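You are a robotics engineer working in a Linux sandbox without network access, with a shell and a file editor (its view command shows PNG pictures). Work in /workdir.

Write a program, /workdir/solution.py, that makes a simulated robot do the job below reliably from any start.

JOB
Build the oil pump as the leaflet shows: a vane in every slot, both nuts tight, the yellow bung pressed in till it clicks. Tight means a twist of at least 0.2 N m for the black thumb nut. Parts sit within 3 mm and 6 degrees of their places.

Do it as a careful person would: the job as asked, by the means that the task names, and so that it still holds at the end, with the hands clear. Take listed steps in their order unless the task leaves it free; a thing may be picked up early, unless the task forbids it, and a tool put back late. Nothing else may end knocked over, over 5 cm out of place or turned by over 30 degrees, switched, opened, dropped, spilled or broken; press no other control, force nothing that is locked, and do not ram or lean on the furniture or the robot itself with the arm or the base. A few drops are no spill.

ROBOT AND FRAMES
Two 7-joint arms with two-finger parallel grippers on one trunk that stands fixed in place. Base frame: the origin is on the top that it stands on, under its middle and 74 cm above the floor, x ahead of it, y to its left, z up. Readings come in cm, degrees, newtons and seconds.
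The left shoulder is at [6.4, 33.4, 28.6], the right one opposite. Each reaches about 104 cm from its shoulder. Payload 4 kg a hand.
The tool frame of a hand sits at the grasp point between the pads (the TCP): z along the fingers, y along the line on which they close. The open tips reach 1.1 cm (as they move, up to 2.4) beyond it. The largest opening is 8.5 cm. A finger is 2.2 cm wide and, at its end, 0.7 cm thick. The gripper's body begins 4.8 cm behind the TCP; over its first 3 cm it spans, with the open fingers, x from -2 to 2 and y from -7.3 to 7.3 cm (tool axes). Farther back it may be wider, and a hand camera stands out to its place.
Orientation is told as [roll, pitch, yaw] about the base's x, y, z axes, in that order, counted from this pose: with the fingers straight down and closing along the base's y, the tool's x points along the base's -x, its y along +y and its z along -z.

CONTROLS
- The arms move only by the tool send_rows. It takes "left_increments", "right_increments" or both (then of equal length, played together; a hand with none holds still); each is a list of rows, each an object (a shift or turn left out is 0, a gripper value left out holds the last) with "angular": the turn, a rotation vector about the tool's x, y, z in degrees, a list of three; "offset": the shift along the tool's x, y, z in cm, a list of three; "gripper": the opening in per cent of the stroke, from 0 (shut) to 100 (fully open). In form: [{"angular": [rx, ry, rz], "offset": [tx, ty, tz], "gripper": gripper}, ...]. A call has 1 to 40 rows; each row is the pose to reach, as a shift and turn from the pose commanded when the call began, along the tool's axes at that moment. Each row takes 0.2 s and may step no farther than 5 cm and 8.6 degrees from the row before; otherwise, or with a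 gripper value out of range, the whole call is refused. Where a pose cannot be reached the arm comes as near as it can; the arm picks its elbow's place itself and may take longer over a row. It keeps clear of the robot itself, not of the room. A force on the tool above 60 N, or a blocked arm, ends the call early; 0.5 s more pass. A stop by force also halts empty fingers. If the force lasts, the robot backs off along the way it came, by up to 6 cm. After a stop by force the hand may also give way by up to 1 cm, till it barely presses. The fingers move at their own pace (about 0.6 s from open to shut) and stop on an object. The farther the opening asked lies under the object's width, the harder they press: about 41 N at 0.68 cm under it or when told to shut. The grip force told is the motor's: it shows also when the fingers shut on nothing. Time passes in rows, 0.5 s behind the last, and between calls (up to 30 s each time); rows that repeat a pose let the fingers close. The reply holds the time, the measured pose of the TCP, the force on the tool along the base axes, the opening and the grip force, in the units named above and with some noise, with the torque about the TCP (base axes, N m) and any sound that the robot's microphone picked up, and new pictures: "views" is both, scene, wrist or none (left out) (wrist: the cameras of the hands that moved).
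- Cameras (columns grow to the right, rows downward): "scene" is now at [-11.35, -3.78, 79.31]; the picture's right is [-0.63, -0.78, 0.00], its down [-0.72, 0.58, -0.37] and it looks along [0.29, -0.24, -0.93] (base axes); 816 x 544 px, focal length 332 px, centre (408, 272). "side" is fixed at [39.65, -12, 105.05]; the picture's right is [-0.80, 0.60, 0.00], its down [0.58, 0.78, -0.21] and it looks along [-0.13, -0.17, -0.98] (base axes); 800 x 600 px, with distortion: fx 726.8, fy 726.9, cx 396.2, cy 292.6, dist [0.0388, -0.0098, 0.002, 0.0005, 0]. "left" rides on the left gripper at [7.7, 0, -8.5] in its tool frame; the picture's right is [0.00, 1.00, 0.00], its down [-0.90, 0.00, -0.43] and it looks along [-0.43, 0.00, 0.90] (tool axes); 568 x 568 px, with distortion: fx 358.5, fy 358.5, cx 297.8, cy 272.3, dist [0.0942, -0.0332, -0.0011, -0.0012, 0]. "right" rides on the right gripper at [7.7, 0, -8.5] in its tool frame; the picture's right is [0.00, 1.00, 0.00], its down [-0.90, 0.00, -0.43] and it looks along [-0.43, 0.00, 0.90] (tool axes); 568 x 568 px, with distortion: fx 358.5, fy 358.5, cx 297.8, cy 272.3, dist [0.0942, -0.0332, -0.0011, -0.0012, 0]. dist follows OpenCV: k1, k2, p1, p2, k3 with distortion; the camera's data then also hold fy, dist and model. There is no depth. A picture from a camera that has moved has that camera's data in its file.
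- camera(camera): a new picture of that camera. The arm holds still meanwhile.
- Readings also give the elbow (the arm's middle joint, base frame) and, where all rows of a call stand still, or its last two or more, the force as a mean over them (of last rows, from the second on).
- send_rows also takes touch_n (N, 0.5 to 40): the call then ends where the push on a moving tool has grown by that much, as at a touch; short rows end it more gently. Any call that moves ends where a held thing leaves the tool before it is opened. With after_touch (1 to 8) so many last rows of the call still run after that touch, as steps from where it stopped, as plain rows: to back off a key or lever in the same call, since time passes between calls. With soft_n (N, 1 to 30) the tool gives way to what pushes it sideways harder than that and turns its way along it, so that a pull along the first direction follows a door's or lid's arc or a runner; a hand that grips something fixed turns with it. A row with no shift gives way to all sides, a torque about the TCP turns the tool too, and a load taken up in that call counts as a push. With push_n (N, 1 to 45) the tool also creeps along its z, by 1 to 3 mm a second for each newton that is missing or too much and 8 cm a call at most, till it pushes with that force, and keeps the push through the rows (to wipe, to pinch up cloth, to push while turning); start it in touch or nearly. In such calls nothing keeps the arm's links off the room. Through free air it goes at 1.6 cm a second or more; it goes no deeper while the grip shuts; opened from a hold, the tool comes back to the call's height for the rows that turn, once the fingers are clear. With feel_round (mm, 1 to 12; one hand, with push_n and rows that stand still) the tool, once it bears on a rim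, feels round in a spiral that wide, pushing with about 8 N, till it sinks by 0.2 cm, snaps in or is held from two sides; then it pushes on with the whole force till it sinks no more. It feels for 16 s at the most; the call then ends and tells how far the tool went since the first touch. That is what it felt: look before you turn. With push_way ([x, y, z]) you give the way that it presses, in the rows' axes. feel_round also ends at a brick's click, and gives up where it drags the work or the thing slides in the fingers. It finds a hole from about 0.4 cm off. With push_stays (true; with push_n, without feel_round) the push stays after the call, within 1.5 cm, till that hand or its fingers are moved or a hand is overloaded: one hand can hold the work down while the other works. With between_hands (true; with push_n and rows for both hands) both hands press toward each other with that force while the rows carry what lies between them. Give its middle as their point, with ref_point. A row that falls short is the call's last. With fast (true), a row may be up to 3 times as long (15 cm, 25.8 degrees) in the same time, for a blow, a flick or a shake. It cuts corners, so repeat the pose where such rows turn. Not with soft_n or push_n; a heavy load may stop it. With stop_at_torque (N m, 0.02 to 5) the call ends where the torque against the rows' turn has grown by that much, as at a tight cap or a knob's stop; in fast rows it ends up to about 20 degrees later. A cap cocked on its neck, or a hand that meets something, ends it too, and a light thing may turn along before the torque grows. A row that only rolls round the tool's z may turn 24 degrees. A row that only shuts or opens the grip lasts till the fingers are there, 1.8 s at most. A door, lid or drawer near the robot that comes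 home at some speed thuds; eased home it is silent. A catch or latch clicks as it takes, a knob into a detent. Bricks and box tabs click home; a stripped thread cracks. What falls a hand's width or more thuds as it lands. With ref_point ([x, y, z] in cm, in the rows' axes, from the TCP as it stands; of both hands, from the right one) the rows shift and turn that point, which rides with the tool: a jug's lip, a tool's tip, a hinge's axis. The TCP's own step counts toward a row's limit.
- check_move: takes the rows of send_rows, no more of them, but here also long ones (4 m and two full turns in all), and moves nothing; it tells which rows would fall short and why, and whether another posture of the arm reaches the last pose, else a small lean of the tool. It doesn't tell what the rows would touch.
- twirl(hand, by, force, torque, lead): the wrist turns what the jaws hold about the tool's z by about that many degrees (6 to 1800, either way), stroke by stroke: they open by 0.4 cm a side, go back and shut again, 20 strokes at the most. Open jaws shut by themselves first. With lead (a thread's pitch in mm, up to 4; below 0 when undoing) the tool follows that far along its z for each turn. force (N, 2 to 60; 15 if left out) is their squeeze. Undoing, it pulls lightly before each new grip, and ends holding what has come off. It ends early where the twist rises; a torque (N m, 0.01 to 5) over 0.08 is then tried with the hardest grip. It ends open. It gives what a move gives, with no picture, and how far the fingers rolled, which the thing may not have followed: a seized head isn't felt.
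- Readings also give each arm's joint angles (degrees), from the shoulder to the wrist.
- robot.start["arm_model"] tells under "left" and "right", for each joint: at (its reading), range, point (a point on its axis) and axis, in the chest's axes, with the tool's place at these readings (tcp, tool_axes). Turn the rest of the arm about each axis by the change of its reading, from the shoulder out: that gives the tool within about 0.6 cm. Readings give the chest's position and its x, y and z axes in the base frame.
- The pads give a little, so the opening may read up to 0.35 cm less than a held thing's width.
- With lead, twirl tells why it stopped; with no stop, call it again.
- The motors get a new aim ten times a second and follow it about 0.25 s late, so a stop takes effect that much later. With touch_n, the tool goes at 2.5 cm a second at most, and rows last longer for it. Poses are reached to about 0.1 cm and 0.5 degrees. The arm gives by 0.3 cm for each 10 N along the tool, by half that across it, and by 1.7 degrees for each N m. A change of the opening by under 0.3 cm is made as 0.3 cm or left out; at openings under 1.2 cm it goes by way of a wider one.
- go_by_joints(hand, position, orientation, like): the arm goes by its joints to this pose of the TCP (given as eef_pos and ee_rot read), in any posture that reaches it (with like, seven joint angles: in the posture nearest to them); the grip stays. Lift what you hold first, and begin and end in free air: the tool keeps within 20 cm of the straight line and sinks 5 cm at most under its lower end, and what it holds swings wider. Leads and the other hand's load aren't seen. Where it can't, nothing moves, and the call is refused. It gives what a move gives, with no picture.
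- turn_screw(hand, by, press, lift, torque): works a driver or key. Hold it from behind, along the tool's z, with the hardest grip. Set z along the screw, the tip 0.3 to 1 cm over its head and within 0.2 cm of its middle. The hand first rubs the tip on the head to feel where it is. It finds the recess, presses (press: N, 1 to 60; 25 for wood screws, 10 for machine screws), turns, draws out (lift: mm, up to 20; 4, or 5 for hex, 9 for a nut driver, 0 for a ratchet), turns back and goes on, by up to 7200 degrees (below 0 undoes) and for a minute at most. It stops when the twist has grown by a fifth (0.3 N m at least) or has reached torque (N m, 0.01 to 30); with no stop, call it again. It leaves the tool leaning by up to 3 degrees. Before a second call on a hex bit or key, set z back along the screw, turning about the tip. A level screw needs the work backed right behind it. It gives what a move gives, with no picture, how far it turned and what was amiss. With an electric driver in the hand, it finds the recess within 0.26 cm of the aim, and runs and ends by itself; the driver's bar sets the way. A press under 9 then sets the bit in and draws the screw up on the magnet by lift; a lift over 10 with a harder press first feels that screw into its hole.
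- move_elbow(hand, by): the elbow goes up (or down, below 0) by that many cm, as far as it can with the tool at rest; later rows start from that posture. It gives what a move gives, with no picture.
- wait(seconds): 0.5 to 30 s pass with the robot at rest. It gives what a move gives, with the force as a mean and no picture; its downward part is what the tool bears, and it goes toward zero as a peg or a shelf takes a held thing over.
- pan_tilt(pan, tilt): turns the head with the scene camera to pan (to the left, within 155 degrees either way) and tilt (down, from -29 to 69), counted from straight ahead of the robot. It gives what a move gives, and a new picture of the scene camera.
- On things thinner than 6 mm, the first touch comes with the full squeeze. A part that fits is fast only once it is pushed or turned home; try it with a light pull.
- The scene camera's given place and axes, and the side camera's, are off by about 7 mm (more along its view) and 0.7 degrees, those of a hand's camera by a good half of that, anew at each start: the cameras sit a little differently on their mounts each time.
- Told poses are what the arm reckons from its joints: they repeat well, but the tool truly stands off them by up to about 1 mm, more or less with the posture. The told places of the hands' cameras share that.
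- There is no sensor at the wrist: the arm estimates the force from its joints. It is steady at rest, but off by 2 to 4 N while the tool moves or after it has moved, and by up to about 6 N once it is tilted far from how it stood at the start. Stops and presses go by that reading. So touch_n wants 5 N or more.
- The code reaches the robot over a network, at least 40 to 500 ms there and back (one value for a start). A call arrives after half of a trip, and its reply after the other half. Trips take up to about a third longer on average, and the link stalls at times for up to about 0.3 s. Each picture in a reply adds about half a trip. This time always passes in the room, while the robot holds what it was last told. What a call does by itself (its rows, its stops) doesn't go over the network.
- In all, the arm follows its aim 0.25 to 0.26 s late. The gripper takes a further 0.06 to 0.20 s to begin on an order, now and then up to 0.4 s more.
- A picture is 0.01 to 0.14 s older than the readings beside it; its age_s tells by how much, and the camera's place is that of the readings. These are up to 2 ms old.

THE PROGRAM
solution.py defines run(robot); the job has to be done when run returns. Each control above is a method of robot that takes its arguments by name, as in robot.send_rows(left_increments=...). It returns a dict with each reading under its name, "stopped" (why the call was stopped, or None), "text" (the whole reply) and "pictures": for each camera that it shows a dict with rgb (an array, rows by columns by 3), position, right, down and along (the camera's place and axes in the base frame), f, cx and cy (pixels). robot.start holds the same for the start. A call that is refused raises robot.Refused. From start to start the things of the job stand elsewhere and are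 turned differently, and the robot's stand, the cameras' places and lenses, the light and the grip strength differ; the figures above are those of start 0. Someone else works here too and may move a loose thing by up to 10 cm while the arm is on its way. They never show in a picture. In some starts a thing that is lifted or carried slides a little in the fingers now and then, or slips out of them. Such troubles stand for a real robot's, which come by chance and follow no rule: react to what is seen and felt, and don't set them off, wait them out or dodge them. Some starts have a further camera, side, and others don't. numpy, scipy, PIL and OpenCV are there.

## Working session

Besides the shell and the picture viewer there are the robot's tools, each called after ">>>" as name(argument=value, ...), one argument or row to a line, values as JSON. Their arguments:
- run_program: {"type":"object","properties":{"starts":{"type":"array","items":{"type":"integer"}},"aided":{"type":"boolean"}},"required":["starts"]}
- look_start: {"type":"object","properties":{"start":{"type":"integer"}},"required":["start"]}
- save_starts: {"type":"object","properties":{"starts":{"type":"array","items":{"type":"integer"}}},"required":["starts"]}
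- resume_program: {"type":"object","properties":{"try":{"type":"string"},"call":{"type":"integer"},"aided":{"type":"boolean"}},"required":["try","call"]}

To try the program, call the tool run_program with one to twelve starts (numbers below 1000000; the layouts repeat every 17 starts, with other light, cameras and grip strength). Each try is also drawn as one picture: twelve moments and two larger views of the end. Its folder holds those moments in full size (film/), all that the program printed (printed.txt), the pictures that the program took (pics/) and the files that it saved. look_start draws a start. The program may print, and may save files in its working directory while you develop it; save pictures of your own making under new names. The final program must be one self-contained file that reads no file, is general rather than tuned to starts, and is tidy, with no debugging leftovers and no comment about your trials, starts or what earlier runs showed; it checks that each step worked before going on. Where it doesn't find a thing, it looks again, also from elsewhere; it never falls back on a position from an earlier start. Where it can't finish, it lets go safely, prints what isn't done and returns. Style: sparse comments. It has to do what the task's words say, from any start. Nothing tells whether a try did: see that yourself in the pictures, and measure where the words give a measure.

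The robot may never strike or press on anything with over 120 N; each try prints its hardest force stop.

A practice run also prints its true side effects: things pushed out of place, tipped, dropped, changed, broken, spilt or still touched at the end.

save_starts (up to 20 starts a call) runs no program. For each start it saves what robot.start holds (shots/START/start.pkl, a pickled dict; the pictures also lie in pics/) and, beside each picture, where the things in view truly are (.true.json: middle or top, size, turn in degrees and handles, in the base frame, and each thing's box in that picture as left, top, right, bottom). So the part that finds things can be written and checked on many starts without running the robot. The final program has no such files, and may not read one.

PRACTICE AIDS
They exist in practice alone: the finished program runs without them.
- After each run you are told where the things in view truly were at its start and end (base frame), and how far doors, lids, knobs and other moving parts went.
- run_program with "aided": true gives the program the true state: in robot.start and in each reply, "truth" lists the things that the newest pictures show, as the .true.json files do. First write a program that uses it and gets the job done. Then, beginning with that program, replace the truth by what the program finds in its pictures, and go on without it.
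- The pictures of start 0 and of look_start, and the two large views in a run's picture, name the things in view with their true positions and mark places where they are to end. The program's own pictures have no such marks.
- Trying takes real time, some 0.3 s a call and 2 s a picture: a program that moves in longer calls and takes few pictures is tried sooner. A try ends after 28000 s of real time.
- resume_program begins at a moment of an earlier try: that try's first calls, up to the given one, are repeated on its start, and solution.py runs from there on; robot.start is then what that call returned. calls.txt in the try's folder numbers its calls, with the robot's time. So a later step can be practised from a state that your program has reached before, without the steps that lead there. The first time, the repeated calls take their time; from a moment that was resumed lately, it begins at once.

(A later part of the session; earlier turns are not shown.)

```bash
cd /workdir && cat src/h_bench.py src/i_job.py
```

```text
TALLEST = 27.
STOCK = {'ring': 1, 'cover': 1, 'rotor': 1, 'plate': 2, 'rack': 2, 'nut': 2, 'bung': 1}
ON_END = about(1, 90)
ON_SIDE = about(0, 90)
FALLEN = {
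    'plate': [np.eye(3)],
    'ring': [ON_SIDE],
    'cover': [about(0, 180), ON_SIDE],
    'rotor': [ON_END, ON_END @ about(2, 30)],
    'vane': [ON_END @ about(2, 90), ON_END],
    'nut': [ON_END, about(0, 180)],
    'bung': [ON_END, about(0, 180)],
}
TIPPING = {'cover': about(1, 70), 'nut': about(1, 100), 'bung': about(1, 105)}


def resting(kind, R, level):
    """The pose of a part that lies on the bench with its middle over the origin."""
    shape = SHAPES[kind]
    x, y, _ = R @ shape.centre
    return pose([-x, -y, level - (shape.corners @ R.T)[:, 2].min()], R)


def pockets(rack):
    return [rack.T @ flat(k * RACK_PITCH, 0, RACK_FLOOR, 90) for k in (-1, 0, 1)]


def nested(thing, nests, across=0.45):
    """The one of these upright poses on whose axis the thing sits, or None."""
    near = [T for T in nests if np.linalg.norm((thing.centre - T[:3, 3])[:2]) < across]
    flipped = tilt_of(thing.T) > 165 and thing.kind not in ('cover', 'nut', 'bung')
    return near[0] if near and (tilt_of(thing.T) < 15 or flipped) else None


class Bench:
    """Finds the things on the bench and keeps track of them."""

    def __init__(self, robot):
        self.cell = cell = Cell(robot)
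        rods = [rod(a.foot, a.foot + 32 * UP, 4.9) for a in cell.arms]
        rods += [rod((0, 0, 0), (0, 0, 10), 5.), rod((7, 0, 9), (-10, 0, 9), 3.), rod((0, 0, 9), (-13, 0, 75), 2.2)]
        self.posts = Thing('posts', np.eye(4), Shape(rods))
        self.main = self.arm = self.planner = self.body = self.wood = None
        self.overview, self.fitted, self.ghosts, self.last_seen = [], [], [], {}

    def others(self, *but):
        return [self.posts] + [t for t in self.cell.things if t not in but]

    def loose(self, kind):
        return [t for t in self.cell.all(kind) if t not in self.fitted]

    def sweep(self, arm):
        """Pictures from high above, all round an arm's foot."""
        views = []
        arm.fingers(STROKE)
        for bearing in sorted(range(-110, 111, 44), reverse=bool(heading(arm.T[:3, 3] - arm.foot) > 0)):
            for reach, back in ((29, 0), (26, 0), (29, 8), (26, 15), (26, 25)):
                toward = bearing - back * np.sign(bearing)
                T = pose(arm.foot + about(2, toward) @ (reach, 0, TALLEST + 5), leaning(toward + 180, 17))
                found = arm.posture([T], arm.q)
                if found and arm.hand_room(T, STROKE) > 2:
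                    with contextlib.suppress(Blocked):
                        arm.travel(found[0][0])
                        views.append(arm.look())
                        break
        return views

    def note_obstacles(self, views, centre):
        for leaflet in find_leaflets(views, centre, self.others()):
            if all(np.linalg.norm(leaflet.centre - t.centre) > 20 for t in self.cell.all('leaflet')):
                self.cell.things.append(leaflet)
        self.seek(views, 'pot', 1, centre, 55, 0.48)

    def park(self, arm, outward=0.):
        bearing = outward * np.sign(arm.foot[1])
        T = pose(arm.foot + about(2, bearing) @ (32, 0, TALLEST + 13), leaning(bearing + 180, 0))
        arm.travel(arm.posture([T], arm.q)[0][0])

    def find_pump(self):
        """Looks round with the arm on whose side the hands stand, then with the other."""
        cell = self.cell
        arms = cell.arms if sum(a.T[1, 3] for a in cell.arms) > 0 else cell.arms[::-1]
        for arm in arms:
            if arm.T[2, 3] < TALLEST + 7:
                arm.move(shifted(arm.T, (TALLEST + 7 - arm.T[2, 3]) * UP), 3)
        for arm, other in (arms, arms[::-1], arms):
            cell.level = TALLEST
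            self.arm, self.planner = arm, Planner(arm)
            self.park(other)
            self.overview = views = self.sweep(arm)
            body = find_body(views, [self.posts])
            if body and calibrate(views, body, [self.posts], 1.6, 0.05) > 0.45:
                self.main, self.body, cell.level = arm, body, 0.
                cell.things = [body]
                self.note_obstacles(views, arm.foot)
                return
        raise Trouble("the pump's body is nowhere to be seen")

    def study_pump(self):
        """Close views of the body give its place, the bench's height and how the camera sits."""
        body, views = self.body, []
        for _ in range(7):
            views.append(self.close_view(body.centre, 19, views))
            if len(views) >= 4 and calibrate(views, body, self.others(), 0.8, 0.3) > 0.55:
                break
        else:
            raise Trouble("the pump's body can't be measured")
        self.cell.level = body.T[2, 3]
        for thing in self.cell.things[1:]:
            thing.T = shifted(thing.T, self.cell.level * UP)
        sides = [Thing('unions', body.T @ flat(0, 0, 0, turned)) for turned in (0, 180)]
        self.cell.things.append(max(sides, key=lambda t: brassiness(shades(views, apply(t.T, t.shape.spots), self.others()))))
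        self.wood = np.median(shades(self.overview, apply(body.T, np.c_[circle(11), np.zeros(24)]), self.others()), axis=0)

    def rests(self, kind):
        upright = pose([0, 0, self.cell.level + PIN_TOP * (kind == 'plate')])
        return [upright] + [resting(kind, R, self.cell.level) for R in FALLEN.get(kind, ())]

    def seek(self, views, kind, count, centre, reach, least=0.42):
        """Adds the best things of a kind that the views show; they are sought upright first."""
        found = []
        for rest in self.rests(kind):
            if sum(t.score > 0.6 for t in found) < count:
                found += sightings(views, kind, rest, centre, reach, self.others())
        added = []
        for thing in sorted(found, key=lambda t: -t.score):
            if len(added) < count and thing.score > least and all(thing.clearance(t) > -0.3 for t in self.cell.things):
                self.cell.things.append(thing)
                added.append(thing)
        return added

    def take_stock(self, views):
        """Finds the parts, and the racks and stands that hold them."""
        cell = self.cell
        for kind, count in STOCK.items():
            for thing in self.seek(views, kind, count - len(cell.all(kind)), self.body.centre, 46):
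                if kind == 'rack':
                    cell.things += [Thing('vane', T) for T in pockets(thing)]
                elif kind == 'plate' and thing.T[2, 3] > cell.level + 1:
                    foot = shifted(thing.T, -PIN_TOP * UP)
                    cell.things += [Thing('board', shifted(t.T, (foot - t.T)[:3, 3] / 2)) for t in cell.all('stand')]
                    cell.things.append(Thing('stand', foot))
        self.seek(views, 'block', 1 - len(cell.all('block')), self.body.centre, 46, 0.6)

    def close_view(self, target, distance, taken=()):
        refused = []
        for _ in range(6):
            q = self.planner.vantage(target, distance, taken, refused, self.body.centre)
            try:
                self.arm.travel(q)
                return self.arm.look()
            except Blocked:
                refused.append(self.arm.chain.tool(q))
        raise Trouble('no way to a place to look from')

    def close_views(self, target, distance, count):
        views = []
        self.arm.fingers(STROKE if self.arm.hand_room(self.arm.T, STROKE) > 1 else self.arm.opening)
        for _ in range(count):
            views.append(self.close_view(target, distance, views))
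        return views

    def woody(self, views, points):
        """For each colour that the views show at these points, whether it is that of the bare bench."""
        ratio = shades(views, points, self.others()) / self.wood
        return (np.ptp(ratio, axis=1) < 0.16 * ratio.mean(1)) & (ratio.min(1) > 0.55)

    def nests(self, kind):
        """The empty holders into which a part may have fallen."""
        holders = {'vane': [T for rack in self.cell.all('rack') for T in pockets(rack)],
                   'plate': [shifted(stand.T, PIN_TOP * UP) for stand in self.cell.all('stand')]}
        return [T for T in holders.get(kind, ()) if all(nested(t, [T]) is None for t in self.cell.all(kind))]

    def plausible(self, thing, views):
        """A real part lies in a holder, or else rests on something and has the bench round it."""
        if any(np.linalg.norm(thing.centre - ghost) < 1 for ghost in self.ghosts):
            return False
        nest = nested(thing, self.nests(thing.kind))
        if nest is not None and -0.35 < thing.bottom - nest[2, 3] < (0.35 if thing.kind == 'vane' else 6):
            if thing.kind == 'vane':
                thing.T = nest
            return True
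        rim = at(thing.centre[:2] + circle(thing.shape.radius + 1), self.cell.level)
        return (abs(support(thing, self.cell.level, self.others())) < 0.35 and not coincides(thing, self.others())
                and np.mean([*self.woody(views, rim), True]) > 0.4)

    def suspects(self, views, kind, place, reach, wide=False):
        """What the views show near a place that may be a part of this kind, the surest first."""
        level, others = self.cell.level, self.others()
        nests = [T for T in self.nests(kind) if np.linalg.norm((T[:3, 3] - place)[:2]) < reach]

        def sure(things):
            return sorted([t for t in things if t and t.score > 0.25 and self.plausible(t, views)], key=lambda t: -t.score)

        if kind in SMALL and not wide:
            return sure(small_parts(views, kind, place, reach, self.body, self.wood, others, nests))
        found = sure([t for rest in self.rests(kind) for t in sightings(views, kind, rest, place, reach, others)]
                     + [best_fit(views, kind, [T], level, others) for T in nests])
        if not wide and not (found and found[0].score > 0.55):
            found = sure(found + leaning_parts(views, kind, place, reach, level, others))
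        return found

    def verify(self, suspect):
        """The part as close views show it, or None."""
        views = self.close_views(suspect.centre, 13 + 1.5 * suspect.shape.radius, 3)
        found = self.suspects(views, suspect.kind, suspect.centre, 3)
        if suspect.kind not in SMALL:
            refit = best_fit(views, suspect.kind, [suspect.T], self.cell.level, self.others())
            if self.plausible(refit, views):
                found.append(refit)
        return max(found, key=lambda t: t.score, default=None)

    def search(self, kind, near):
        """Looks for a part round the place where it was last, then over the whole bench."""
        places, seen = list(at(np.vstack([[0, 0], circle(13, n=6)]) + near[:2], self.cell.level)), []
        if kind != 'vane':
            places.insert(1, None)
        for place in places:
            with contextlib.suppress(Trouble):
                self.retreat()
                if place is None:
                    suspects = self.suspects(self.sweep(self.arm), kind, self.body.centre, 50, True)
                else:
                    suspects = self.suspects(self.close_views(place, 25, 3), kind, place, 13)
                tried = [t.centre for t in seen if t.score < 0.33]
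                for suspect in suspects[:3]:
                    if all(np.linalg.norm(suspect.centre - other) > 1 for other in tried):
                        tried.append(suspect.centre)
                        suspect.score = 0.
                        seen.append(self.verify(suspect) or suspect)
                        if seen[-1].score > 0.47:
                            break
            if seen and seen[-1].score > 0.47:
                break
        part = max(seen, key=lambda t: t.score, default=None)
        if not part or part.score < 0.33:
            self.ghosts = []
            raise Missing(f'no {kind} is to be seen')
        self.cell.things.append(part)
        return part

    def confirm(self, part, view):
        """Measures a loose part from close by; false if it isn't there."""
        before, others = part.T, self.others()
        spin = 0.01 if PERIOD.get(part.kind) == 0 and abs(before[2, 2]) > 0.9 else 10
        racks = [t for t in self.cell.all('rack') if part.kind == 'vane' and nested(part, pockets(t)) is not None]
        for rack in racks:
            was, vanes = rack.T, [t for t in self.loose('vane') if nested(t, pockets(rack)) is not None]
            lock_on([Trace(view, t, others) for t in (rack, *vanes)], rack, slides(rack.centre, 0.5, 0.07, (-1, 0, 1)))
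            fit_on_bench([view], rack, others, (2.5, 1.5), (0.08, 0.08, 0.05, 0.05, 0.05, 1))
            for vane in vanes:
                vane.T = rack.T @ inv(was) @ vane.T
        starts, freedom = [part.T], (0.08, 0.08, 0.02, 0.3, 0.3, 2)
        if not racks:
            lock_on([Trace(view, part, others)], part, slides(part.centre, 0.6, 0.07, (-6, -3, 0, 3, 6) if spin > 1 else (0,)))
            starts, freedom = [part.T, before], (1, 1, 0.08, 0.2, 0.2, spin)
        for T in starts:
            part.T = T
            part.score = fit_on_bench([view], part, others, (2.5, 1.5) if racks else (4, 2.5, 1.5), freedom)
            if part.score > 0.34 and tinted(part.kind, colour([view], part, others)):
                return True
        part.T = before
        return False

    def retreat(self):
        """Lifts the hand, with what it holds, till it is in free air."""
        arm = self.arm
        if not arm.held and arm.read('finger_force') > 3 and arm.opening > 0.2:
            arm.fingers(slack_opening(arm.opening))
        for _ in range(8):
            if arm.room(arm.q) > 1:
                return
            arm.move(shifted(arm.goal, UP), 0.5, touch_n=20.)

    def free_spots(self, part):
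        """Bare places on the bench where the arm moves freely, those near the part first."""
        bearing, reach = pairs(np.arange(-120, 121, 6), np.arange(21, 42, 3))
        places = self.arm.foot + reach[:, None] * (about(2, bearing) @ (1, 0, 0)) + self.cell.level * UP
        radius, spots = part.shape.radius + 2, []
        disc = at(np.vstack([circle(r, n=14) for r in np.linspace(0.8, radius, 5)]), 0.05)

        def cost(place):
            walls = sum(14 - t.distance(place[None] + 8 * UP, 14) for t in self.cell.all('leaflet'))
            return np.linalg.norm(place - part.centre) + abs(np.linalg.norm(place - self.arm.foot) - 31) + 2 * walls

        for place in sorted(places, key=cost):
            if any(np.linalg.norm(place - s) < 7 for s in spots) or min(t.distance(place + disc) for t in self.others(part)) < 1.5:
                continue
            bare = self.woody(self.overview, place + disc)
            if len(bare) >= len(disc) and bare.mean() > 0.97:
                spots.append(place)
                if len(spots) == 5:
                    break
        return spots
TOUCH = 12.
PLATE, ROTOR = 0.6, 2.4
NUT_START, NUT_SEAT, BOSS_TOP, BUNG_SEAT = 8.18, 7.62, 8.1, 7.2


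class Handler(Bench):
    """Takes parts, carries them and puts them down."""

    def stops(self, part, rests, fall=0.25):
        """Places on the bench where the part may be put down, turned in one of these ways."""
        level = self.cell.level
        return [Seat(flat(*spot[:2], 0, yaw) @ resting(part.kind, R, level), LIFT, 0, fall, level + 0.02)
                for spot in self.free_spots(part) for R in rests for yaw in range(0, 360, 30)]

    def detour(self, planner, part, seats):
        """A carry to a place on the bench from which the work can go on, or None."""
        upright = self.stops(part, [np.eye(3)])
        fallen = [(self.stops(part, [R]), upright) for R in FALLEN[part.kind]]
        for stops, onward in [(upright, seats), *fallen]:
            for _ in range(8):
                way = stops and planner.carry(part, stops)
                if not way:
                    break
                if onward and self.planner.carry(part, onward, way.put.part, 600):
                    return way
                stops = [s for s in stops if gap(s.T, way.put.part)[0] > 4 or gap(s.T, way.put.part)[1] > 40]
        stops = part.kind in TIPPING and tilt_of(part.T) > 135 and self.stops(part, [TIPPING[part.kind]], 0.6)
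        return stops and planner.carry(part, stops)

    def plan(self, part, seats):
        return self.planner.carry(part, seats) or self.detour(self.planner, part, seats)

    def press(self, part, way, depth, force, shift=0 * UP):
        """Presses on a part with the shut fingers, and may draw it along."""
        arm = self.arm
        arm.travel(way.q)
        if self.body.clearance(part) < 1:
            arm.register(arm.look(), [self.body] + [t for t in self.fitted if t is not part], self.others())
        arm.fingers(0)
        arm.move(shifted(way.tool, 0.5 * UP), 1., touch_n=20.)
        arm.move(shifted(way.tool, -depth * UP), 0.1, touch_n=force)
        if shift.any():
            arm.play([arm.goal] * 4 + list(arm.line(shifted(arm.goal, shift), 0.25)),
                     push_n=force, push_way=(-arm.goal[2, :3]).tolist())
        arm.move(shifted(arm.goal, LIFT * UP), 0.7)
        arm.fingers(5)

    def drag(self, part):
        """Draws a part that is hemmed in toward the open; false if there is no way."""
        others = self.others(part)
        line = part.centre + np.outer(np.arange(0, 6, 0.05), UP)
        top = line[np.argmax([part.distance(p[None]) > 0 for p in line] * (line[:, 2] > part.centre[2] + 0.2))]

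        def room(shift):
            moved = Thing(part.kind, shifted(part.T, shift))
            return min([moved.clearance(t, 4) for t in others] + [np.linalg.norm(moved.centre - self.arm.foot) / 6])

        least = min(room(0 * UP), 0) - 0.1
        shifts = [s for r in (2.5, 4.5, 7) for s in at(circle(r, n=24), 0) if all(room(s * k / 8) > least for k in range(1, 9))]
        for shift in sorted(shifts, key=lambda s: np.linalg.norm(s) / 5 - room(s))[:12]:
            way = room(shift) > room(0 * UP) + 0.3 and self.planner.poke(top, part, shift)
            if way:
                self.press(part, way, 0.15, 9., shift)
                part.T = shifted(part.T, shift)
                return True
        return False

    def relay(self, part, seats):
        """Has the other arm bring a part within easy reach; false if it can't."""
        helper, = [arm for arm in self.cell.arms if arm is not self.main]
        self.park(self.main, 55)
        self.arm = helper
        if len(self.overview) < 7:
            self.overview += self.sweep(helper)
            self.note_obstacles(self.overview, helper.foot)
            self.park(helper)
        way = self.detour(Planner(helper), part, seats)
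        if way:
            helper.fingers(way.opening)
            helper.travel(way.q)
            self.grasp(part, way, np.eye(4))
            self.put_down(way.put)
        self.dismiss()
        return bool(way)

    def dismiss(self):
        self.park(self.arm)
        self.arm = self.main

    def grasp(self, part, way, change):
        """Takes a part that lies by this change off the place for which the way was planned, and lifts it."""
        arm, tool, path = self.arm, change @ way.tool, change @ way.path
        arm.move(path[0], opening=way.opening)
        arm.fingers(way.opening)
        stopped = arm.play(np.vstack([arm.line(path[2], 0.45), between(path[2], tool, np.arange(1, 5) / 4)]), touch_n=TOUCH)
        if stopped and gap(arm.T, tool)[0] > 0.25:
            stopped = arm.move(tool, 0.2, touch_n=TOUCH) and gap(arm.T, tool)[0] > 0.25
        else:
            stopped = False
        if not stopped:
            arm.fingers(0)
        if stopped or not -0.5 < arm.opening - way.width < 0.25 or arm.opening < 0.12:
            arm.fingers(way.opening)
            arm.move(path[0])
            self.planner.shunned.append(way.tool)
            part.misses += 1
            raise Lost(part, "couldn't be gripped")
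        arm.held, arm.width, arm.hold = part, way.width, self.squared(inv(arm.T) @ change @ way.part, way.grip)
        arm.play(np.vstack([arm.line(path[2], 0.35), path[1::-1]]))
        if arm.room(arm.q) < 0:
            self.retreat()

    def fetch(self, part, seats):
        """Takes the part; gives the way to a seat, or to a place on the bench where it can be gripped anew."""
        arm = self.arm
        for _ in range(7):
            way = self.plan(part, seats)
            if not way:
                hemmed = min(part.clearance(t) for t in self.others(part)) < 1
                self.sighted(part)
                if not (hemmed and self.drag(part) or self.relay(part, seats) or self.drag(part)):
                    break
                raise Lost(part, 'has been moved into the open')
            wide = max([w for w in (6.5, 5., 3.5) if arm.hand_room(way.hover, w) > 0.8] + [way.opening])
            if arm.opening > wide + 0.5 and arm.hand_room(way.hover, arm.opening) < 1.2 or arm.opening < wide - 0.5:
                arm.fingers(wide)
            self.planner.shunned.append(way.tool)
            arm.travel(way.q)
            self.planner.shunned.pop()
            before = part.T
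            if not self.confirm(part, arm.look()):
                raise Lost(part, "isn't where it was")
            if gap(part.T, before)[0] < 0.5 and gap(part.T, before)[1] < 4:
                self.grasp(part, way, part.T @ inv(before))
                return way.put
        self.planner.shunned.clear()
        raise Trouble(f'no way to grip the {part.kind}')

    def sighted(self, part):
        if not self.confirm(part, self.close_view(part.centre, 17)):
            raise Lost(part, "isn't where it was")

    @staticmethod
    def squared(hold, grip):
        """The pads centre a part and turn it flat against themselves."""
        ideal = inv(grip)
        angle = turn_of(hold[:3, :3] @ ideal[:3, :3].T)[1]
        return pose(hold[:3, 3] * (1, 0, 1), about(1, angle) @ ideal[:3, :3])

    def measure_hold(self, view):
        """Measures how the part lies between the pads, even after a slide; a wide one shows their middle."""
        arm, part, others = self.arm, self.arm.held, self.others()
        axes, expected = view.tool[:3, :3], part.T
        wide = part.kind in ('plate', 'ring')
        roll = 0.4 if wide or part.kind == 'cover' else 1
        freedom = (0.1, 0.05, 0.1, 0.05, 0.4, 0.05) if part.kind == 'vane' else (0.25, 0.1, 0.25, roll, 3, roll)
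        refine([Trace(view, part, others)], {part: freedom}, (4, 2.5, 1.5), axes)
        part.score, kept = agreement([Trace(view, part, others)]), part.T
        if part.kind != 'vane':
            x, z, angle = pairs(*[np.arange(-0.9, 0.91, 0.075)] * 2, np.arange(-24, 25, 3))
            frame = pose(apply(expected, part.shape.centre), axes)
            part.T = expected
            lock_on([Trace(view, part, others)], part, frame @ pose(np.c_[x, 0 * x, z], about(1, angle)) @ inv(frame))
            refine([Trace(view, part, others)], {part: (0.4, 0.1, 0.4, roll, 6, roll)}, (4, 2.5, 1.5), axes)
            slid = agreement([Trace(view, part, others)])
            part.score, part.T = (slid, part.T) if slid > part.score + 0.12 else (part.score, kept)
        arm.hold = inv(view.tool) @ part.T
        if wide and part.score > 0.5:
            aside = np.clip(apply(arm.hold, part.shape.centre)[1], -0.15, 0.15)
            arm.lens.error[0] -= aside
            arm.hold[1, 3] -= aside
            part.T = view.tool @ arm.hold

    def lower(self, way):
        """Slides the held part down onto its seat; tells how far above the planned depth it stopped."""
        arm, seat = self.arm, way.seat
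        tool = way.part @ inv(arm.hold)
        arm.settle(shifted(tool, (seat.entry + (0.25 if seat.entry else 0.9)) * UP))
        heights = [*np.arange(seat.entry + 0.75, seat.entry - 0.6, -0.1), *np.arange(seat.entry - 0.7, way.drop, -0.2)]
        short = np.inf
        for _ in range(4):
            left = [h for h in heights if way.drop + 0.02 < h < arm.goal[2, 3] - tool[2, 3] - 0.02] + [way.drop]
            stopped = arm.play(pose(np.outer(left, UP)) @ tool, touch_n=TOUCH)
            before, short = short, arm.T[2, 3] - tool[2, 3] - way.drop
            if not stopped or short < seat.give or short > before - 0.15:
                break
        return short

    def release(self, way):
        arm = self.arm
        part, arm.held = arm.held, None
        part.T, part.askew = way.part, False
        arm.fingers(slack_opening(arm.width))
        up = way.hover[2, 3] - arm.T[2, 3]
        arm.play([shifted(arm.goal, h * UP) for h in (0.3, 0.7, *np.linspace(1.3, max(up, 1.5), int(up) + 1))])

    def put_down(self, way):
        self.arm.travel(way.q)
        if self.arm is self.main:
            self.measure_hold(self.arm.look())
        self.lower(way)
        part = self.arm.held
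        self.release(way)
        if 0.1 < abs(part.T[2, 2]) < 0.9:
            raise Lost(part, 'has been tipped over')

    def set_down(self):
        """Puts the held part on a bare place of the bench."""
        arm, upright, fallen = self.arm, [np.eye(3)], FALLEN[self.arm.held.kind]
        for rests, fall in (upright, 0.25), (fallen, 0.25), (upright, 1.5), (fallen, 1.5), ([arm.held.T[:3, :3]], 1.5):
            stops = self.stops(arm.held, rests, fall)
            way = stops and Planner(arm).deliver(arm.held, stops, inv(arm.hold), arm.width)
            if way:
                return self.put_down(way)
        raise Trouble(f'no place to put the {arm.held.kind} down')
```

```bash
cd /workdir && grep -A8 "twist 0.252" runs/041_start52/log.txt | cut -c1-220; cat src/g_plan.py | sed -n 1,331p
```

```text
[526 1237]   twist 0.252 bite 46 calls 17
[526 1237] roll 0.25163572970609766 zero [-2.2 -1.2  1.3] 
 [[ -1.4  11.1  19.5  33.   43.5  43.5  43.3  42.9  42.8  42.7  43.   42.1  41.5  41.4  40.7   1.4]
 [ -1.4  -2.2  -2.2  -2.9  -2.4  -5.4  -7.4 -11.7 -15.  -18.3 -19.4 -20.6 -20.7 -20.1 -19.7  -2.1]
 [  0.7   0.2   0.4   0.7   0.8   0.9   1.2   1.5   1.5   1.1   0.9   0.2   2.5   0.4   0.8   0.4]
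 [ -0.4  -0.4  -0.4  -0.4  -0.4  -0.5  -0.5  -0.5  -0.5  -0.5  -0.5  -0.5  -0.5  -0.5  -0.5  -0.4]
 [ -0.    0.    0.    0.    0.    0.    0.    0.1   0.1   0.1   0.1   0.4   0.6   0.8   1.    1.1]
 [ -0.   -0.   -0.   -0.   -0.1  -0.1  -0.1  -0.1  -0.1  -0.1  -0.1  -0.1  -0.1  -0.1  -0.1  -0.1]]
[526 1237]    yaw 155.0
class Face:
    """Two opposite faces that the pads may take, across the y axis of a frame in the part.

    A crude one only serves to move the part on the bench; under a ledged one there is no room for the pads.
    """

    def __init__(self, width, half, low, high, cost=0., spin=0., frame=np.eye(4), crude=False, ledged=False):
        self.width, self.half, self.low, self.high, self.cost = width, half, low, high, cost
        self.frame, self.crude, self.ledged = frame @ flat(0, 0, 0, spin), crude, ledged
        self.grips = functools.cache(self.grips)

    def grips(self, lean):
        """Tool poses in the part's frame at this lean, and what their weakness costs."""
        R = leaning(0, lean)
        u, h = pairs(np.linspace(-self.half, self.half, 15), np.linspace(self.low, self.high, 17))
        tu, th = pairs(np.arange(-2.1, 2.2, 0.1 if self.width == 1.06 else 0.15 if self.half < 0.2 else 0.3),
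                       np.arange(self.low - 1.2, self.high + 1.3, min(0.15, (self.high - self.low) / 5)))
        du, dh = u - tu[:, None], h - th[:, None]
        across, along = du * R[0, 0] + dh * R[2, 0], du * R[0, 2] + dh * R[2, 2]
        on = (abs(across) < 1.05) & (along < -0.03) & (along > -3)
        n = np.maximum(on.sum(1), 1)
        mu, mh = on @ u / n, on @ h / n
        spread = np.sqrt(np.maximum(on @ (u * u + h * h) / n - mu ** 2 - mh ** 2, 1e-6))
        bite = on.mean(1) * (self.high - self.low) * max(1, self.half / 1.05)
        wanted = min(1.1, 0.8 * (self.high - self.low))
        good = (spread > (0.09 if self.ledged else 0.16)) & (abs(mu) < 1.5) & (bite > (0 if self.crude else 0.4 * wanted - 0.1))
        if self.ledged:
            good &= th - 1.1 * abs(R[2, 0]) > self.low + 0.03
        tips = np.c_[tu, 0 * tu, th][good]
        cost = 0.7 / spread + 3 * np.maximum(wanted - bite, 0) + 1.2 * mu ** 2 + 0.3 * ((on * across).sum(1) / n) ** 2
        return self.frame @ pose(tips - tip_reach(self.width) * R[:, 2], R), self.cost + cost[good]


def flange_faces(low, high):
    return [Face(5.4, 2.1, low, high)] + [Face(6.84, 0.3, low, high, 1, spin, crude=True) for spin in (-35.8, 35.8)]


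def end_faces(length, half, high):
    return Face(length, half, -high, high, 2, frame=pose([0, 0, length / 2], about(0, 90)), crude=True)


FACES = {
    'plate': flange_faces(0, 0.6),
    'ring': flange_faces(0, 2.4),
    'cover': flange_faces(0.15, 1.15) + [Face(2.78, 0.1, 1.32, 1.7, 0, a, crude=True, ledged=True) for a in range(0, 180, 15)],
    'rotor': [Face(4., 0.3, 0, 2.4, spin=30), Face(3.96, 0.1, 0, 2.4, 0.5), end_faces(2.4, 1.5, 1.5)],
    'vane': [Face(0.5, 0.53, 0, 2.3), Face(1.06, 0.25, 0, 2.3, spin=90, crude=True), end_faces(2.3, 0.53, 0.25)],
    'nut': [Face(2 * RIM, 0.1, 0.5, 1.5), end_faces(1.5, 0.6, 0.6)],
    'bung': [Face(2., 0.1, 1, 2), end_faces(2., 0.3, 0.3)],
}
LIFT = 3.5
BITE, WRIST_TORQUE = 46., 9.2


def likenesses(kind, T):
    """The poses in which the part looks the same."""
    turns = pose(R=about(2, np.arange(0, 360, PERIOD.get(kind, 180) or 15)))
    if tilt_of(T) > 30 and kind not in ('cover', 'nut', 'bung'):
        turns = np.vstack([turns, turns @ pose([0, 0, SHAPES[kind].high[2]], about(1, 180))])
    return T @ turns


def pad_floor(T, width):
    """The height of the pads' lowest corner."""
    corners = [(x, y * (width / 2 + 0.65), tip_reach(width)) for x in (-1.1, 1.1) for y in (-1, 1)]
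    return apply(T, corners)[..., 2].min(-1)


def slack_opening(width):
    return max(width + 0.7, 1.3)


def slant_cost(T):
    """Steep hands are best, and the camera sees most from the upper side."""
    lean = np.degrees(np.arccos(np.clip(-T[..., 2, 2], -1, 1)))
    under = np.degrees(np.arcsin(np.clip(-T[..., 2, 0], 0, 1)))
    return np.where((lean < 66) & (abs(T[..., 2, 1]) < 0.5), 0.6 * (lean / 40) ** 2 + (under / 35) ** 2, np.inf)


def cramp_cost(room):
    return 3 * max(0, 0.55 - room)


class Seat:
    """Where a part is to go. Above that, it hovers at rise, first meets something at entry, and may slide
    down by itself from fall; the pads stay above floor."""

    def __init__(self, T, rise, entry=0., fall=0., floor=0., sweep=0., on=None, give=0.3):
        self.T, self.rise, self.entry, self.fall, self.floor, self.sweep = T, rise, entry, fall, floor, sweep
        self.on, self.give = on, give

    def path(self, tool, drop=0.):
        """Tool poses from the hover down to the seat, and on through the first turn of a nut."""
        down = pose(np.outer(np.linspace(self.rise, drop, 4), UP)) @ tool[..., None, :, :]
        turns = [swung(down[..., -1:, :, :], self.T[:3, 3], -a) for a in np.arange(self.sweep, 0, -25)[::-1]]
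        return np.concatenate([down] + turns, -3)


class Way:
    """One end of a carry: the tool pose at the part, the hover pose with its posture, and the cost."""

    def __init__(self, cost, part, tool, hover, q, **more):
        self.cost, self.part, self.tool, self.hover, self.q = cost, part, tool, hover, q
        vars(self).update(more)


class Planner:
    def __init__(self, arm):
        self.arm, self.shunned = arm, []

    def reach_cost(self, paths):
        cost = slant_cost(paths[:, -1])
        steep = np.isfinite(cost)
        if steep.any():
            cost[steep] += self.arm.postures(paths[steep], 0.)[1].min(-1)
        return cost

    def fresh(self, tool):
        return not any(np.linalg.norm(tool[:3, 3] - T[:3, 3]) < 2 and gap(tool, T)[1] < 12 for T in self.shunned)

    def take(self, part, source, grip, width):
        """The way in to a part and out with it, or None."""
        tool, room = source @ grip, self.arm.hand_room
        shut = room(tool, width, [part], 0.6)
        if shut < 0.15 or not self.fresh(tool):
            return None
        for out in (UP, unit(UP - tool[:3, 2]), -tool[:3, 2]):
            path = np.array([shifted(tool, UP + s * out) for s in (LIFT - 1, (LIFT - 1) / 2, 0)] + [tool])
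            for extra in (1.4, 0.9, 0.55):
                least = shut
                for T in path[::-1]:
                    least = min(least, room(T, width + extra, [part], 0.6)) if least >= 0.15 else least
                if least >= min(shut, 0.25 if extra > 0.6 else 0.15):
                    found = self.arm.posture(path)
                    if found is None:
                        return None
                    cost = found[1] + slant_cost(tool) + cramp_cost(least) + (1.4 - extra) + (out is not UP) * 0.5
                    return Way(cost, source, tool, path[0], found[0][0], opening=width + extra, path=path)
        return None

    def put(self, part, seat, goal, grip, width):
        """The way down to a seat and out again with open fingers, or None."""
        tool = goal @ grip

        def room(T):
            least = self.arm.hand_room(T, slack_opening(width), [part], 0.6)
            return least if least < 0.15 else min(least, self.arm.hand_room(T, width, [part], 0.6))

        lowest = max(0., seat.floor - pad_floor(tool, width))
        if lowest > seat.fall or not self.fresh(tool) or room(shifted(tool, seat.fall * UP)) < 0.15:
            return None
        for drop in [*np.arange(lowest, seat.fall, 0.15), seat.fall]:
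            least = room(shifted(tool, drop * UP))
            if least >= 0.15:
                break
        path = seat.path(tool, drop)
        found = self.arm.posture(path)
        if found is None:
            return None
        for T in [*path, shifted(tool, (drop + 0.7) * UP)]:
            least = min(least, room(T))
            if least < 0.15:
                return None
        cost = found[1] + slant_cost(tool) + 0.5 * cramp_cost(least) + 1.2 * drop
        return Way(cost, goal, tool, path[0], found[0][0], seat=seat, drop=drop)

    @staticmethod
    def cheapest(costs, attempt, limit=np.inf):
        best = None
        for i in np.argsort(costs):
            if costs[i] >= (best.cost - 0.3 if best else limit):
                break
            way = attempt(i)
            if way and way.cost < (best.cost if best else limit):
                best = way
        return best

    @staticmethod
    def goals(kind, seats, every=False):
        return [(seat, T) for seat in seats for T in (likenesses(kind, seat.T) if every or seat.entry else [seat.T])]

    def deliver(self, part, seats, grip, width):
        """The best seat for a part that is in the hand."""
        goals = self.goals(part.kind, seats, tilt_of(seats[0].T) > 30)
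        costs = self.reach_cost(np.array([seat.path(T @ grip) for seat, T in goals]))
        return self.cheapest(costs, lambda i: self.put(part, *goals[i], grip, width))

    def options(self, part, sources, goals):
        """The grips that the arm may bring to both ends of a carry, with a lower bound of the cost, best first."""
        options, on_pump = [], goals[0][0].entry > 0
        for face, lean in itertools.product(FACES[part.kind], range(-180, 180, 5)):
            if face.crude and on_pump:
                continue
            G, costs = face.grips(lean)
            if not len(G) or not np.isfinite(slant_cost(sources @ G[0])).any():
                continue
            usual = G[costs.argmin()]
            at_goal = self.reach_cost(np.array([seat.path(T @ usual) for seat, T in goals]))
            if not np.isfinite(at_goal).any():
                continue
            at_source = self.reach_cost(np.stack([shifted(sources @ usual, LIFT * UP), sources @ usual], 1))
            seat, goal = goals[at_goal.argmin()]
            drop = np.maximum(seat.floor - pad_floor(goal @ G, face.width), 0)
            above = pad_floor(sources[at_source.argmin()] @ G, face.width) - self.arm.cell.level
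            bound = costs + 1.2 * drop + 3 * np.maximum(0.55 - above - GRAZE, 0) + at_source.min() + at_goal.min()
            options += [(bound[i], costs[i], G[i], face.width, at_source, at_goal)
                        for i in np.flatnonzero((above > 0.16 - GRAZE) & (drop <= seat.fall) & np.isfinite(bound))]
        return sorted(options, key=lambda option: option[0])

    def carry(self, part, seats, source=None, tries=1500):
        """The best grip that suits both the part's place and one of the seats, with the ways at both ends."""
        sources, goals = likenesses(part.kind, part.T if source is None else source), self.goals(part.kind, seats)
        best = None
        for n, (bound, cost, grip, width, at_source, at_goal) in enumerate(self.options(part, sources, goals)[:tries]):
            limit = best.cost if best else np.inf
            if bound > limit - 0.3 - n / 200:
                break
            take = self.cheapest(at_source, lambda i: self.take(part, sources[i], grip, width), limit - cost - at_goal.min())
            put = take and self.cheapest(at_goal, lambda i: self.put(part, *goals[i], grip, width), limit - cost - take.cost)
            if put:
                best = take
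                vars(best).update(cost=cost + take.cost + put.cost, grip=grip, width=width, put=put)
        return best

    def strokes(self, nut, seated):
        """The way to a nut from which the hand can turn it clockwise in long, easy strokes."""
        arm, face = self.arm, FACES['nut'][0]
        width, steps, best = face.width, 15, None
        spins = pose(R=about(2, -10. * np.arange(36)))
        runs = (np.arange(36)[:, None] + np.arange(steps + 1)) % 36
        for lean in range(-60, 61, 5):
            G, costs = face.grips(lean)
            costs = np.where(pad_floor(G, width) > 0.4, costs, np.inf)
            tools = seated @ spins @ G[costs.argmin()]
            q = arm.chain.solve(tools, SWIVELS[:, None])
            with np.errstate(invalid='ignore'):
                good = (arm.chain.slack(q) > 5) & (q[..., 5] > 18)
                good[good] = arm.link_room(q[good]) > 0.5 if good.any() else True
                for i in np.flatnonzero(good.any(0)):
                    good[:, i] &= self.fresh(tools[i]) and all(
                        arm.hand_room(tools[i], w, [nut], 0.4) > 0.25 for w in (width, width + 0.8))
                smooth = abs(np.diff(q[:, runs], axis=2)).max(-1) < 25
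            length = np.cumprod(good[:, runs[:, 1:]] & smooth, axis=2).sum(2) * good
            cost = 40 / np.maximum(length, 0.01) + (SWIVELS[:, None] / 70) ** 2 + slant_cost(tools) + 0.3 * costs.min()
            for k, i in zip(*np.unravel_index(np.argsort(cost, axis=None)[:6], cost.shape)):
                if length[k, i] < 4 or best and cost[k, i] > best.cost:
                    break
                path = arm.chain.follow(q[k, i], tools[runs[i, 1:length[k, i] + 1]])
                n = np.cumprod((arm.chain.slack(path) > 3) & (arm.link_room(path) > 0.3)).sum()
                hover = shifted(tools[i], LIFT * UP)
                above = arm.chain.solve(hover, SWIVELS[k])
                total = cost[k, i] + 40 / max(n, 0.01) - 40 / length[k, i]
                if (n >= 4 and arm.chain.slack(above) > 3 and arm.link_room(above) > 0.3
                        and arm.hand_room(hover, width + 1.4) > 0.3 and (not best or total < best.cost)):
                    best = Way(total, seated, tools[i], hover, above, sweep=10. * n)
        if not best:
            raise Trouble('no room to turn the nut')
        return best

    def rub(self, nut):
        """The way to set one pad of the wide open hand beside a nut's rim, and how hard the wrist can press there."""
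        arm = self.arm
        toward, lean, side = pairs(np.arange(0, 360, 6), np.arange(-45, 46, 5), BOTH)
        R = leaning(toward, lean)
        out = side[:, None] * R[:, :, 1]
        along = np.cross(out, UP)
        spot = apply(nut.T, UP) + RIM * out
        tools = pose(spot + (0.35 - STROKE / 2) * out - 0.55 * along - (tip_reach(STROKE) - 0.55) * R[:, :, 2], R)
        q, costs = arm.postures(np.stack([shifted(tools, d) for d in (LIFT * UP, 0 * UP, 2 * along - 3 * out)], 1))
        _, elbow, wrist, _ = arm.chain.frames(q[:, :, 1])
        levers = [abs((np.cross(spot[:, None] - wrist[..., :3, 3], push[:, None]) * axis).sum(-1)) / 100
                  for push in (out, out - 0.55 * along) for axis in (elbow[..., :3, 2], wrist[..., :3, 1])]
        bites = np.minimum(WRIST_TORQUE / np.nan_to_num(np.max(levers, 0), nan=9), BITE)
        costs = np.where(bites > BITE - 4, 0.3 * (costs + slant_cost(tools)[:, None]) + 0.4 * (BITE - bites), np.inf)

        def attempt(i):
            fit = [k for k in np.argsort(costs[i])[:3] if costs[i, k] < np.inf and arm.link_room(q[i, k]).min() > 0.3]
            for rise in (0., 0.25, 0.5) if fit and self.fresh(tools[i]) else ():
                tool = shifted(tools[i], rise * UP)
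                moves = (-0.6 * out[i], 1.3 * along[i] - 0.6 * out[i], 1.3 * along[i], 0 * UP, LIFT * UP)
                if all(arm.hand_room(shifted(tool, d), STROKE, [nut], 0.4) > 0.3 for d in moves):
                    return Way(costs[i, fit[0]] + 2 * rise, nut.T, tool, shifted(tools[i], LIFT * UP), q[i, fit[0], 0],
                               axes=np.array([out[i], along[i], UP]), bite=bites[i, fit[0]])
            return None

        way = self.cheapest(costs.min(1), attempt)
        if not way:
            raise Trouble('no room to tighten the nut')
        return way

    def poke(self, point, part, shift=0 * UP):
        """The way to a point on a part, to press on it with the shut fingers' lowest edge and draw it along, or None."""
        toward, lean = pairs(np.arange(0, 360, 15), [a for a in range(-60, 61, 5) if a])
        R = leaning(toward, lean)
        edge = np.c_[-1.1 * np.sign(lean), 0 * lean, 0 * lean + tip_reach(0)]
        tools = pose(point - (R @ edge[..., None])[..., 0], R)
        paths = np.stack([shifted(tools, d) for d in (LIFT * UP, shift + LIFT * UP, shift, shift / 2, -UP, 0 * UP)], 1)

        def attempt(i):
            if (self.fresh(tools[i]) and all(self.arm.hand_room(T, 0, [part], 0.6) > 0.2 for T in paths[i, [5, 3, 2, 1, 0]])
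                    and self.arm.hand_room(shifted(tools[i], 0.6 * UP), 0, (), 0.6) > 0.05):
                found = self.arm.posture(paths[i], self.arm.q)
                return found and Way(found[1] + slant_cost(tools[i]), part.T, tools[i], paths[i, 0], found[0][0])
            return None

        return self.cheapest(self.reach_cost(paths), attempt)

    def vantage(self, target, distance, taken, refused, home):
        """A posture from which the camera sees a point, unlike the views taken; far from home the hand stays high."""
        arm = self.arm
        toward, slant, far = pairs(np.arange(0, 360, 15), (-35, -15, 0, 20, 35), (1, 1.25, 1.6, 2.1))
        R = leaning(toward, slant + 21)
        eyes = target + (distance * far)[:, None] * (about(2, toward) @ about(1, slant) @ UP)
        tools = pose(eyes - R @ MOUNT[:3, 3], R)
        q, costs = arm.postures(tools[:, None], 6.)
        costs = (costs + np.nan_to_num(abs(q[:, :, 0] - arm.q).max(-1)) / 90).min(1) + 4 * (far - 1)
        costs[(np.linalg.norm((tools[:, :3, 3] - home)[:, :2], axis=1) > 33) & (tools[:, 2, 3] < 14)] = np.inf
        for T in refused:
            costs[np.linalg.norm(tools[:, :3, :3] - T[:3, :3], axis=(1, 2)) < 0.9] += 6
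        for view in taken:
            like = unit(eyes - target) @ unit(view.T[:3, 3] - target)
            costs += 5 * np.exp((like - 1) / 0.12) + np.maximum(R[:, :, 1] @ view.tool[:3, 1], 0)
        for i in np.argsort(costs)[:np.isfinite(costs).sum()]:
            sight = np.linspace(eyes[i], target, 12)[:-1]
            if (min(line_distance(sight, a, b).min() - r for a, b, r in arm.column() + arm.posts()) > 0
                    and not hidden(eyes[i], target[None], arm.cell.all('leaflet')).any()
                    and arm.hand_room(tools[i], STROKE) > 2.5):
                found = arm.posture(tools[i][None], arm.q)
                if found:
                    return found[0][0]
        raise Trouble('no place to look from')
```

```bash
cd /workdir && cat dev/ed.py && sed -n 1,45p src/a_geom.py && cat dev/tail.py && cat dev/lg.sh dev/mk.sh
```

```text
def sub(p,*prs):
    s=open(p).read()
    for a,b in prs:
        assert s.count(a)==1,(p,a[:60],s.count(a))
        s=s.replace(a,b)
    open(p,'w').write(s)
def cut(p,a,b,new):
    s=open(p).read();i=s.index(a);j=s.index(b,i) if b else len(s)
    open(p,'w').write(s[:i]+new+s[j:])
"""Builds the oil pump: port plate, rotor, cam ring, six vanes, port plate, cover, two thumb nuts, bung.

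Lengths are in cm, angles in degrees and twists in N m. A pose is a 4x4 matrix in the robot's base frame.
"""
import contextlib
import functools
import itertools
import re

import cv2
import numpy as np
from scipy import ndimage, spatial
from scipy.spatial.transform import Rotation

UP = np.array([0., 0., 1.])
DOWN = np.diag([-1., 1., -1.])


class Trouble(Exception):
    """A step didn't work; it may be tried again."""


class Refusal(Trouble):
    """The robot wouldn't make a move."""


class Blocked(Trouble):
    """No way through free air was found."""


class Missing(Trouble):
    """A search didn't find a part."""


class Lost(Trouble):
    """A part has left the fingers, or isn't where it was last seen."""

    def __init__(self, part, how):
        super().__init__(f'the {part.kind} {how}')
        self.part = part


def unit(v):
    v = np.asarray(v, float)
    return v / np.maximum(np.linalg.norm(v, axis=-1, keepdims=True), 1e-12)
# ---- development hooks ----
import pickle, time, traceback, os
np.set_printoptions(precision=2, suppress=True, linewidth=220)
_LOG = open('log.txt', 'w')
_S = {'n': 0, 'calls': 0, 'job': None}


def log(*a):
    j = _S['job']
    print(f"[{_S['calls']} {j.cell.now['time']:.0f}]" if j else '', *a, file=_LOG, flush=True)


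def six(A, B):
    return np.concatenate([A[:3, 3] - B[:3, 3], turn_of(A[:3, :3] @ B[:3, :3].T)])


def hook(cls, name, after=None, before=None):
    if not hasattr(cls, name):
        return
    f = getattr(cls, name)

    def g(self, *a, **k):
        pre = before(self, *a, **k) if before else None
        try:
            r = f(self, *a, **k)
        except Trouble as e:
            if isinstance(e, Lost) and name == 'call':
                log('   lost at', e.part.centre, a[0], self.opening, self.cell.now['stopped'], [l for l in self.cell.now['text'].split('\n') if l.startswith('heard')])
            if not getattr(e, 'logged', 0) and not isinstance(e, Refusal):
                log('!!', name, type(e).__name__, str(e)[:70], *([(np.array(k.get('like')) - self.q).round()] if isinstance(e, Refusal) else [])); e.logged = 1
            raise
        if after:
            after(self, r, pre, *a, **k)
        return r
    setattr(cls, name, g)


def _called(self, r, pre, control, *a, **k):
    now = self.cell.now
    snd = [l[:110] for l in now['text'].split('\n') if not l.startswith(('left_', 'right_', 'chest', 'time', 'left joints', 'right joints', 'stopped', 'head pan', 'stops so far'))]
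    if control != 'twirl' and ((r and 'changed by as much' not in r) or snd):
        log('   call', control, 'stopped:', (r or '')[:130], snd, 'F', self.read('wrist_force'), 'M', self.read('wrist_torque'))


def _count(self, *a, **k):
    _S['calls'] += 1


def _looked(self, v, pre):
    _S['n'] += 1
    _S['view'] = v
    v.n = _S['n']
    v.truth = _S.get('truth')


def truly(part):
    t = _S.get('truth')
    if not t:
        return ''
    t = [x for x in (t['things'] if isinstance(t, dict) else t) if part.kind in x['name']]
    x = min(t, key=lambda x: np.linalg.norm(x['centre'] - part.centre), default=None)
    return f"TRUE {x['centre'] - part.centre} tilt {x.get('tilt')} vs {tilt_of(part.T):.0f} yaw {wrap(x['yaw'] - yaw_of(part.T), 90):.0f}" if x else 'TRUE none'


def alltrue(kind):
    t = _S.get('truth')
    t = [x for x in (t['things'] if isinstance(t, dict) else t) if kind in x['name']] if t else []
    return [(x['centre'], x.get('tilt')) for x in t if all(np.linalg.norm(x['centre'] - k.centre) > .7 for k in _S['job'].cell.all(kind))]


def snap(tag, v=None):
    v, j = v or _S['view'], _S['job']
    pickle.dump(dict(rgb=v.rgb, told=v.told, jitter=v.jitter, lens=v.lens.error, focal=v.focal, middle=v.middle, dist=v.dist, tool=v.tool, opening=v.opening,
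                     truth=_S.get('truth') if v is _S['view'] else v.truth, things=[(t.kind, t.T, t is j.arm.held) for t in j.cell.things]), open(f'v{v.n:03d}_{tag}.pkl', 'wb'))


hook(Arm, 'call', _called, _count)
hook(Arm, 'look', _looked, _count)
hook(Arm, 'travel')
_route = Arm.route


def _routed(self, goal):
    try:
        return _route(self, goal)
    except Blocked:
        pickle.dump((self.side, self.q, goal, self.opening, [a.q for a in self.cell.arms], [(t.kind, t.T) for t in self.cell.things], self.held and self.hold), open(f'route{_S["calls"]}.pkl', 'wb'))
        raise


Arm.route = _routed
hook(Arm, 'move', lambda s, r, p, T, *a, **k: _S.setdefault('errs', []).append(six(s.T, T)[:3].round(3)))
hook(Arm, 'settle', lambda s, r, p, T, *a: log('   settle', p, *_S['errs'], six(s.T, T)[3:]), lambda s, T, *a: _S.update(errs=[]) or six(s.T, T)[:3])
hook(Arm, 'register', lambda s, r, p, v, *a: log('   register', six(s.T, p)), lambda s, *a: s.T)
hook(Bench, 'find_pump', lambda s, r, p: log('pump', s.body.T[:3, 3], s.arm.lens.error, [(t.T[:2, 3], round(t.score, 2)) for t in s.cell.all('leaflet')]))
hook(Bench, 'study_pump', lambda s, r, p: log('study', s.body.T[:3, 3], round(yaw_of(s.body.T), 2), s.arm.lens.error, s.cell.all('unions')[0].centre))
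hook(Bench, 'seek', lambda s, r, p, v, kind, *a: log(' seek', kind, [(t.centre.round(1), round(tilt_of(t.T)), round(t.score, 2)) for t in r]))
hook(Bench, 'confirm', lambda s, r, p, part, v: (log('  confirm', v.n, part.kind, r, round(part.score, 2), six(part.T, p)), snap('confirm')), lambda s, part, v: part.T)
hook(Job, 'plan', lambda s, w, p, part, seats: log('plan NONE', part.kind, part.centre, round(tilt_of(part.T))) if not w else log('plan', part.kind, 'final' if w.put.seat in seats else 'STOP', f'cost {w.cost:.1f} lean {np.degrees(np.arcsin(w.tool[2, 0])):.0f} drop {w.put.drop:.2f} open {w.opening:.2f} cpu {time.process_time() - p:.0f}'), lambda *a: time.process_time())
hook(Job, 'grasp', lambda s, r, p, part, w, *a: log('  held', part.kind, s.arm.opening, s.arm.read('finger_force'), six(s.arm.hold, inv(w.grip))))
hook(Job, 'measure_hold', lambda s, r, p, v: (log('  hold', v.n, round(s.arm.held.score, 2), six(s.arm.hold, p), truly(s.arm.held)), snap('hold')), lambda s, v: s.arm.hold)
hook(Job, 'lower', lambda s, r, p, *a: log('  lower', round(r, 2), s.arm.read('wrist_force')))
hook(Job, 'shows', lambda s, r, p, part, v: (log('  sight', v.n, part.kind, r, round(part.score, 2), six(part.T, p), 'z', round(part.T[2, 3] - s.cell.level, 2)), snap('sight', v)), lambda s, part, *a: part.T)
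hook(Job, 'recover', None, lambda s, t: log('** recover', t))
hook(Job, 'drag', lambda s, r, p, *a: log('  drag', r))
hook(Job, 'relay', lambda s, r, p, *a: log('  relay', r))
hook(Bench, 'suspects', lambda s, r, p, v, kind, place, *a: log('  suspects', [x.n for x in v], place[:2].round(), [(t.centre.round(1), round(tilt_of(t.T)), round(t.score, 2)) for t in r[:3]], f'cpu {time.process_time() - p:.0f}', alltrue(kind)), lambda *a: time.process_time())
hook(Bench, 'search', lambda s, r, p, *a: log('  found', r.kind, r.centre, round(tilt_of(r.T)), round(r.score, 2), truly(r)))
hook(Job, 'set_down', lambda s, r, p: log('  set down'))
hook(Bench, 'close_view', lambda s, r, p, *a: snap('close', r))
hook(Bench, 'sweep', lambda s, r, p, *a: s.body and [snap('sweep', v) for v in r])
hook(Job, 'press', lambda s, r, p, *a: log('  press', r))
hook(Job, 'start_nut')
hook(Job, 'tighten', lambda s, r, p, *a: log('  tight', s.arm.read('finger_force')))
hook(Job, 'roll', lambda s, r, p, w: log('  twist', round(r, 3), 'bite', round(w.bite), 'calls', _S['calls'] - p), lambda *a: _S['calls'])
hook(Planner, 'strokes', lambda s, w, p, *a: log('  strokes', w.sweep, round(np.degrees(np.arcsin(w.tool[2, 0]))), w.q))
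hook(Job, '__init__', lambda s, r, p, robot: _S.update(job=s))


class _P(pickle.Pickler):
    def persistent_id(self, o):
        if isinstance(o, type) and globals().get(o.__name__) is o:
            return 'class', o.__name__
        if isinstance(o, Face):
            return 'none', 0
        if o is _S['job'].cell.robot:
            return 'robot', 0
        if o is _S['job'].cell.now:
            return 'now', 0
        if isinstance(o, Shape):
            for k, v in SHAPES.items():
                if v is o:
                    return 'shape', k


def checkpoint(j, *a, **k):
    for v in j.overview:
        v._layers = None
    _P(open(f'state{_S["calls"]:04d}.pkl', 'wb')).dump((j, _S['calls'], _S['n']))
    log('== checkpoint', _S['calls'], *[x for x in a if isinstance(x, str)])


hook(Job, 'add', None, checkpoint)
_run = run


def _resume(robot, path):
    class U(pickle.Unpickler):
        def persistent_load(self, p):
            return {'class': globals().get(p[1]), 'none': None, 'robot': robot, 'now': robot.start, 'shape': SHAPES.get(p[1])}[p[0]]
    j, _S['calls'], _S['n'] = U(open(path, 'rb')).load()
    _S['job'] = j
    globals().get('experiment', Job.assemble)(j)


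def run(robot):
    camera = robot.camera

    def kept(**k):
        r = camera(**k)
        _S['truth'] = r.get('truth')
        return r
    robot.camera = kept
    try:
        if 'RESUME' in globals():
            _resume(robot, RESUME)
        else:
            _run(robot)
    except Exception:
        log(traceback.format_exc())
        print('EXC', traceback.format_exc().splitlines()[-1])
    log('end cpu', round(time.process_time()), 'fitted', len(_S['job'].fitted))
#!/bin/bash
# lg.sh RUN [from-pattern] [width] [drop-pattern]
grep -v '^  \|^Trace\|^$' /workdir/runs/$1/log.txt | sed -n "/${2:-study}/,\$p" | grep -v "${4:-settle\|register}" | sed 's/np.float64//g;s/array//g;s/  */ /g;s/\[ /[/g;s/ \]/]/g;s/-0\. /0 /g;s/0\. /0 /g;s/-0\.\]/0]/g;s/ 0\./ ./g;s/-0\./-./g;s/^\[\([0-9]*\) [0-9]*\]/\1/' | cut -c1-${3:-170}
#!/bin/bash
# builds solution.py from src plus optional extra files
cd /workdir
python3 - "$@" <<'PY'
import sys,glob
parts=[open(f).read().strip('\n') for f in sorted(glob.glob('src/*.py'))+sys.argv[1:]]
open('solution.py','w').write('\n\n\n'.join(parts)+'\n')
PY
python3 -c "import ast;ast.parse(open('solution.py').read())" && wc -l solution.py
```

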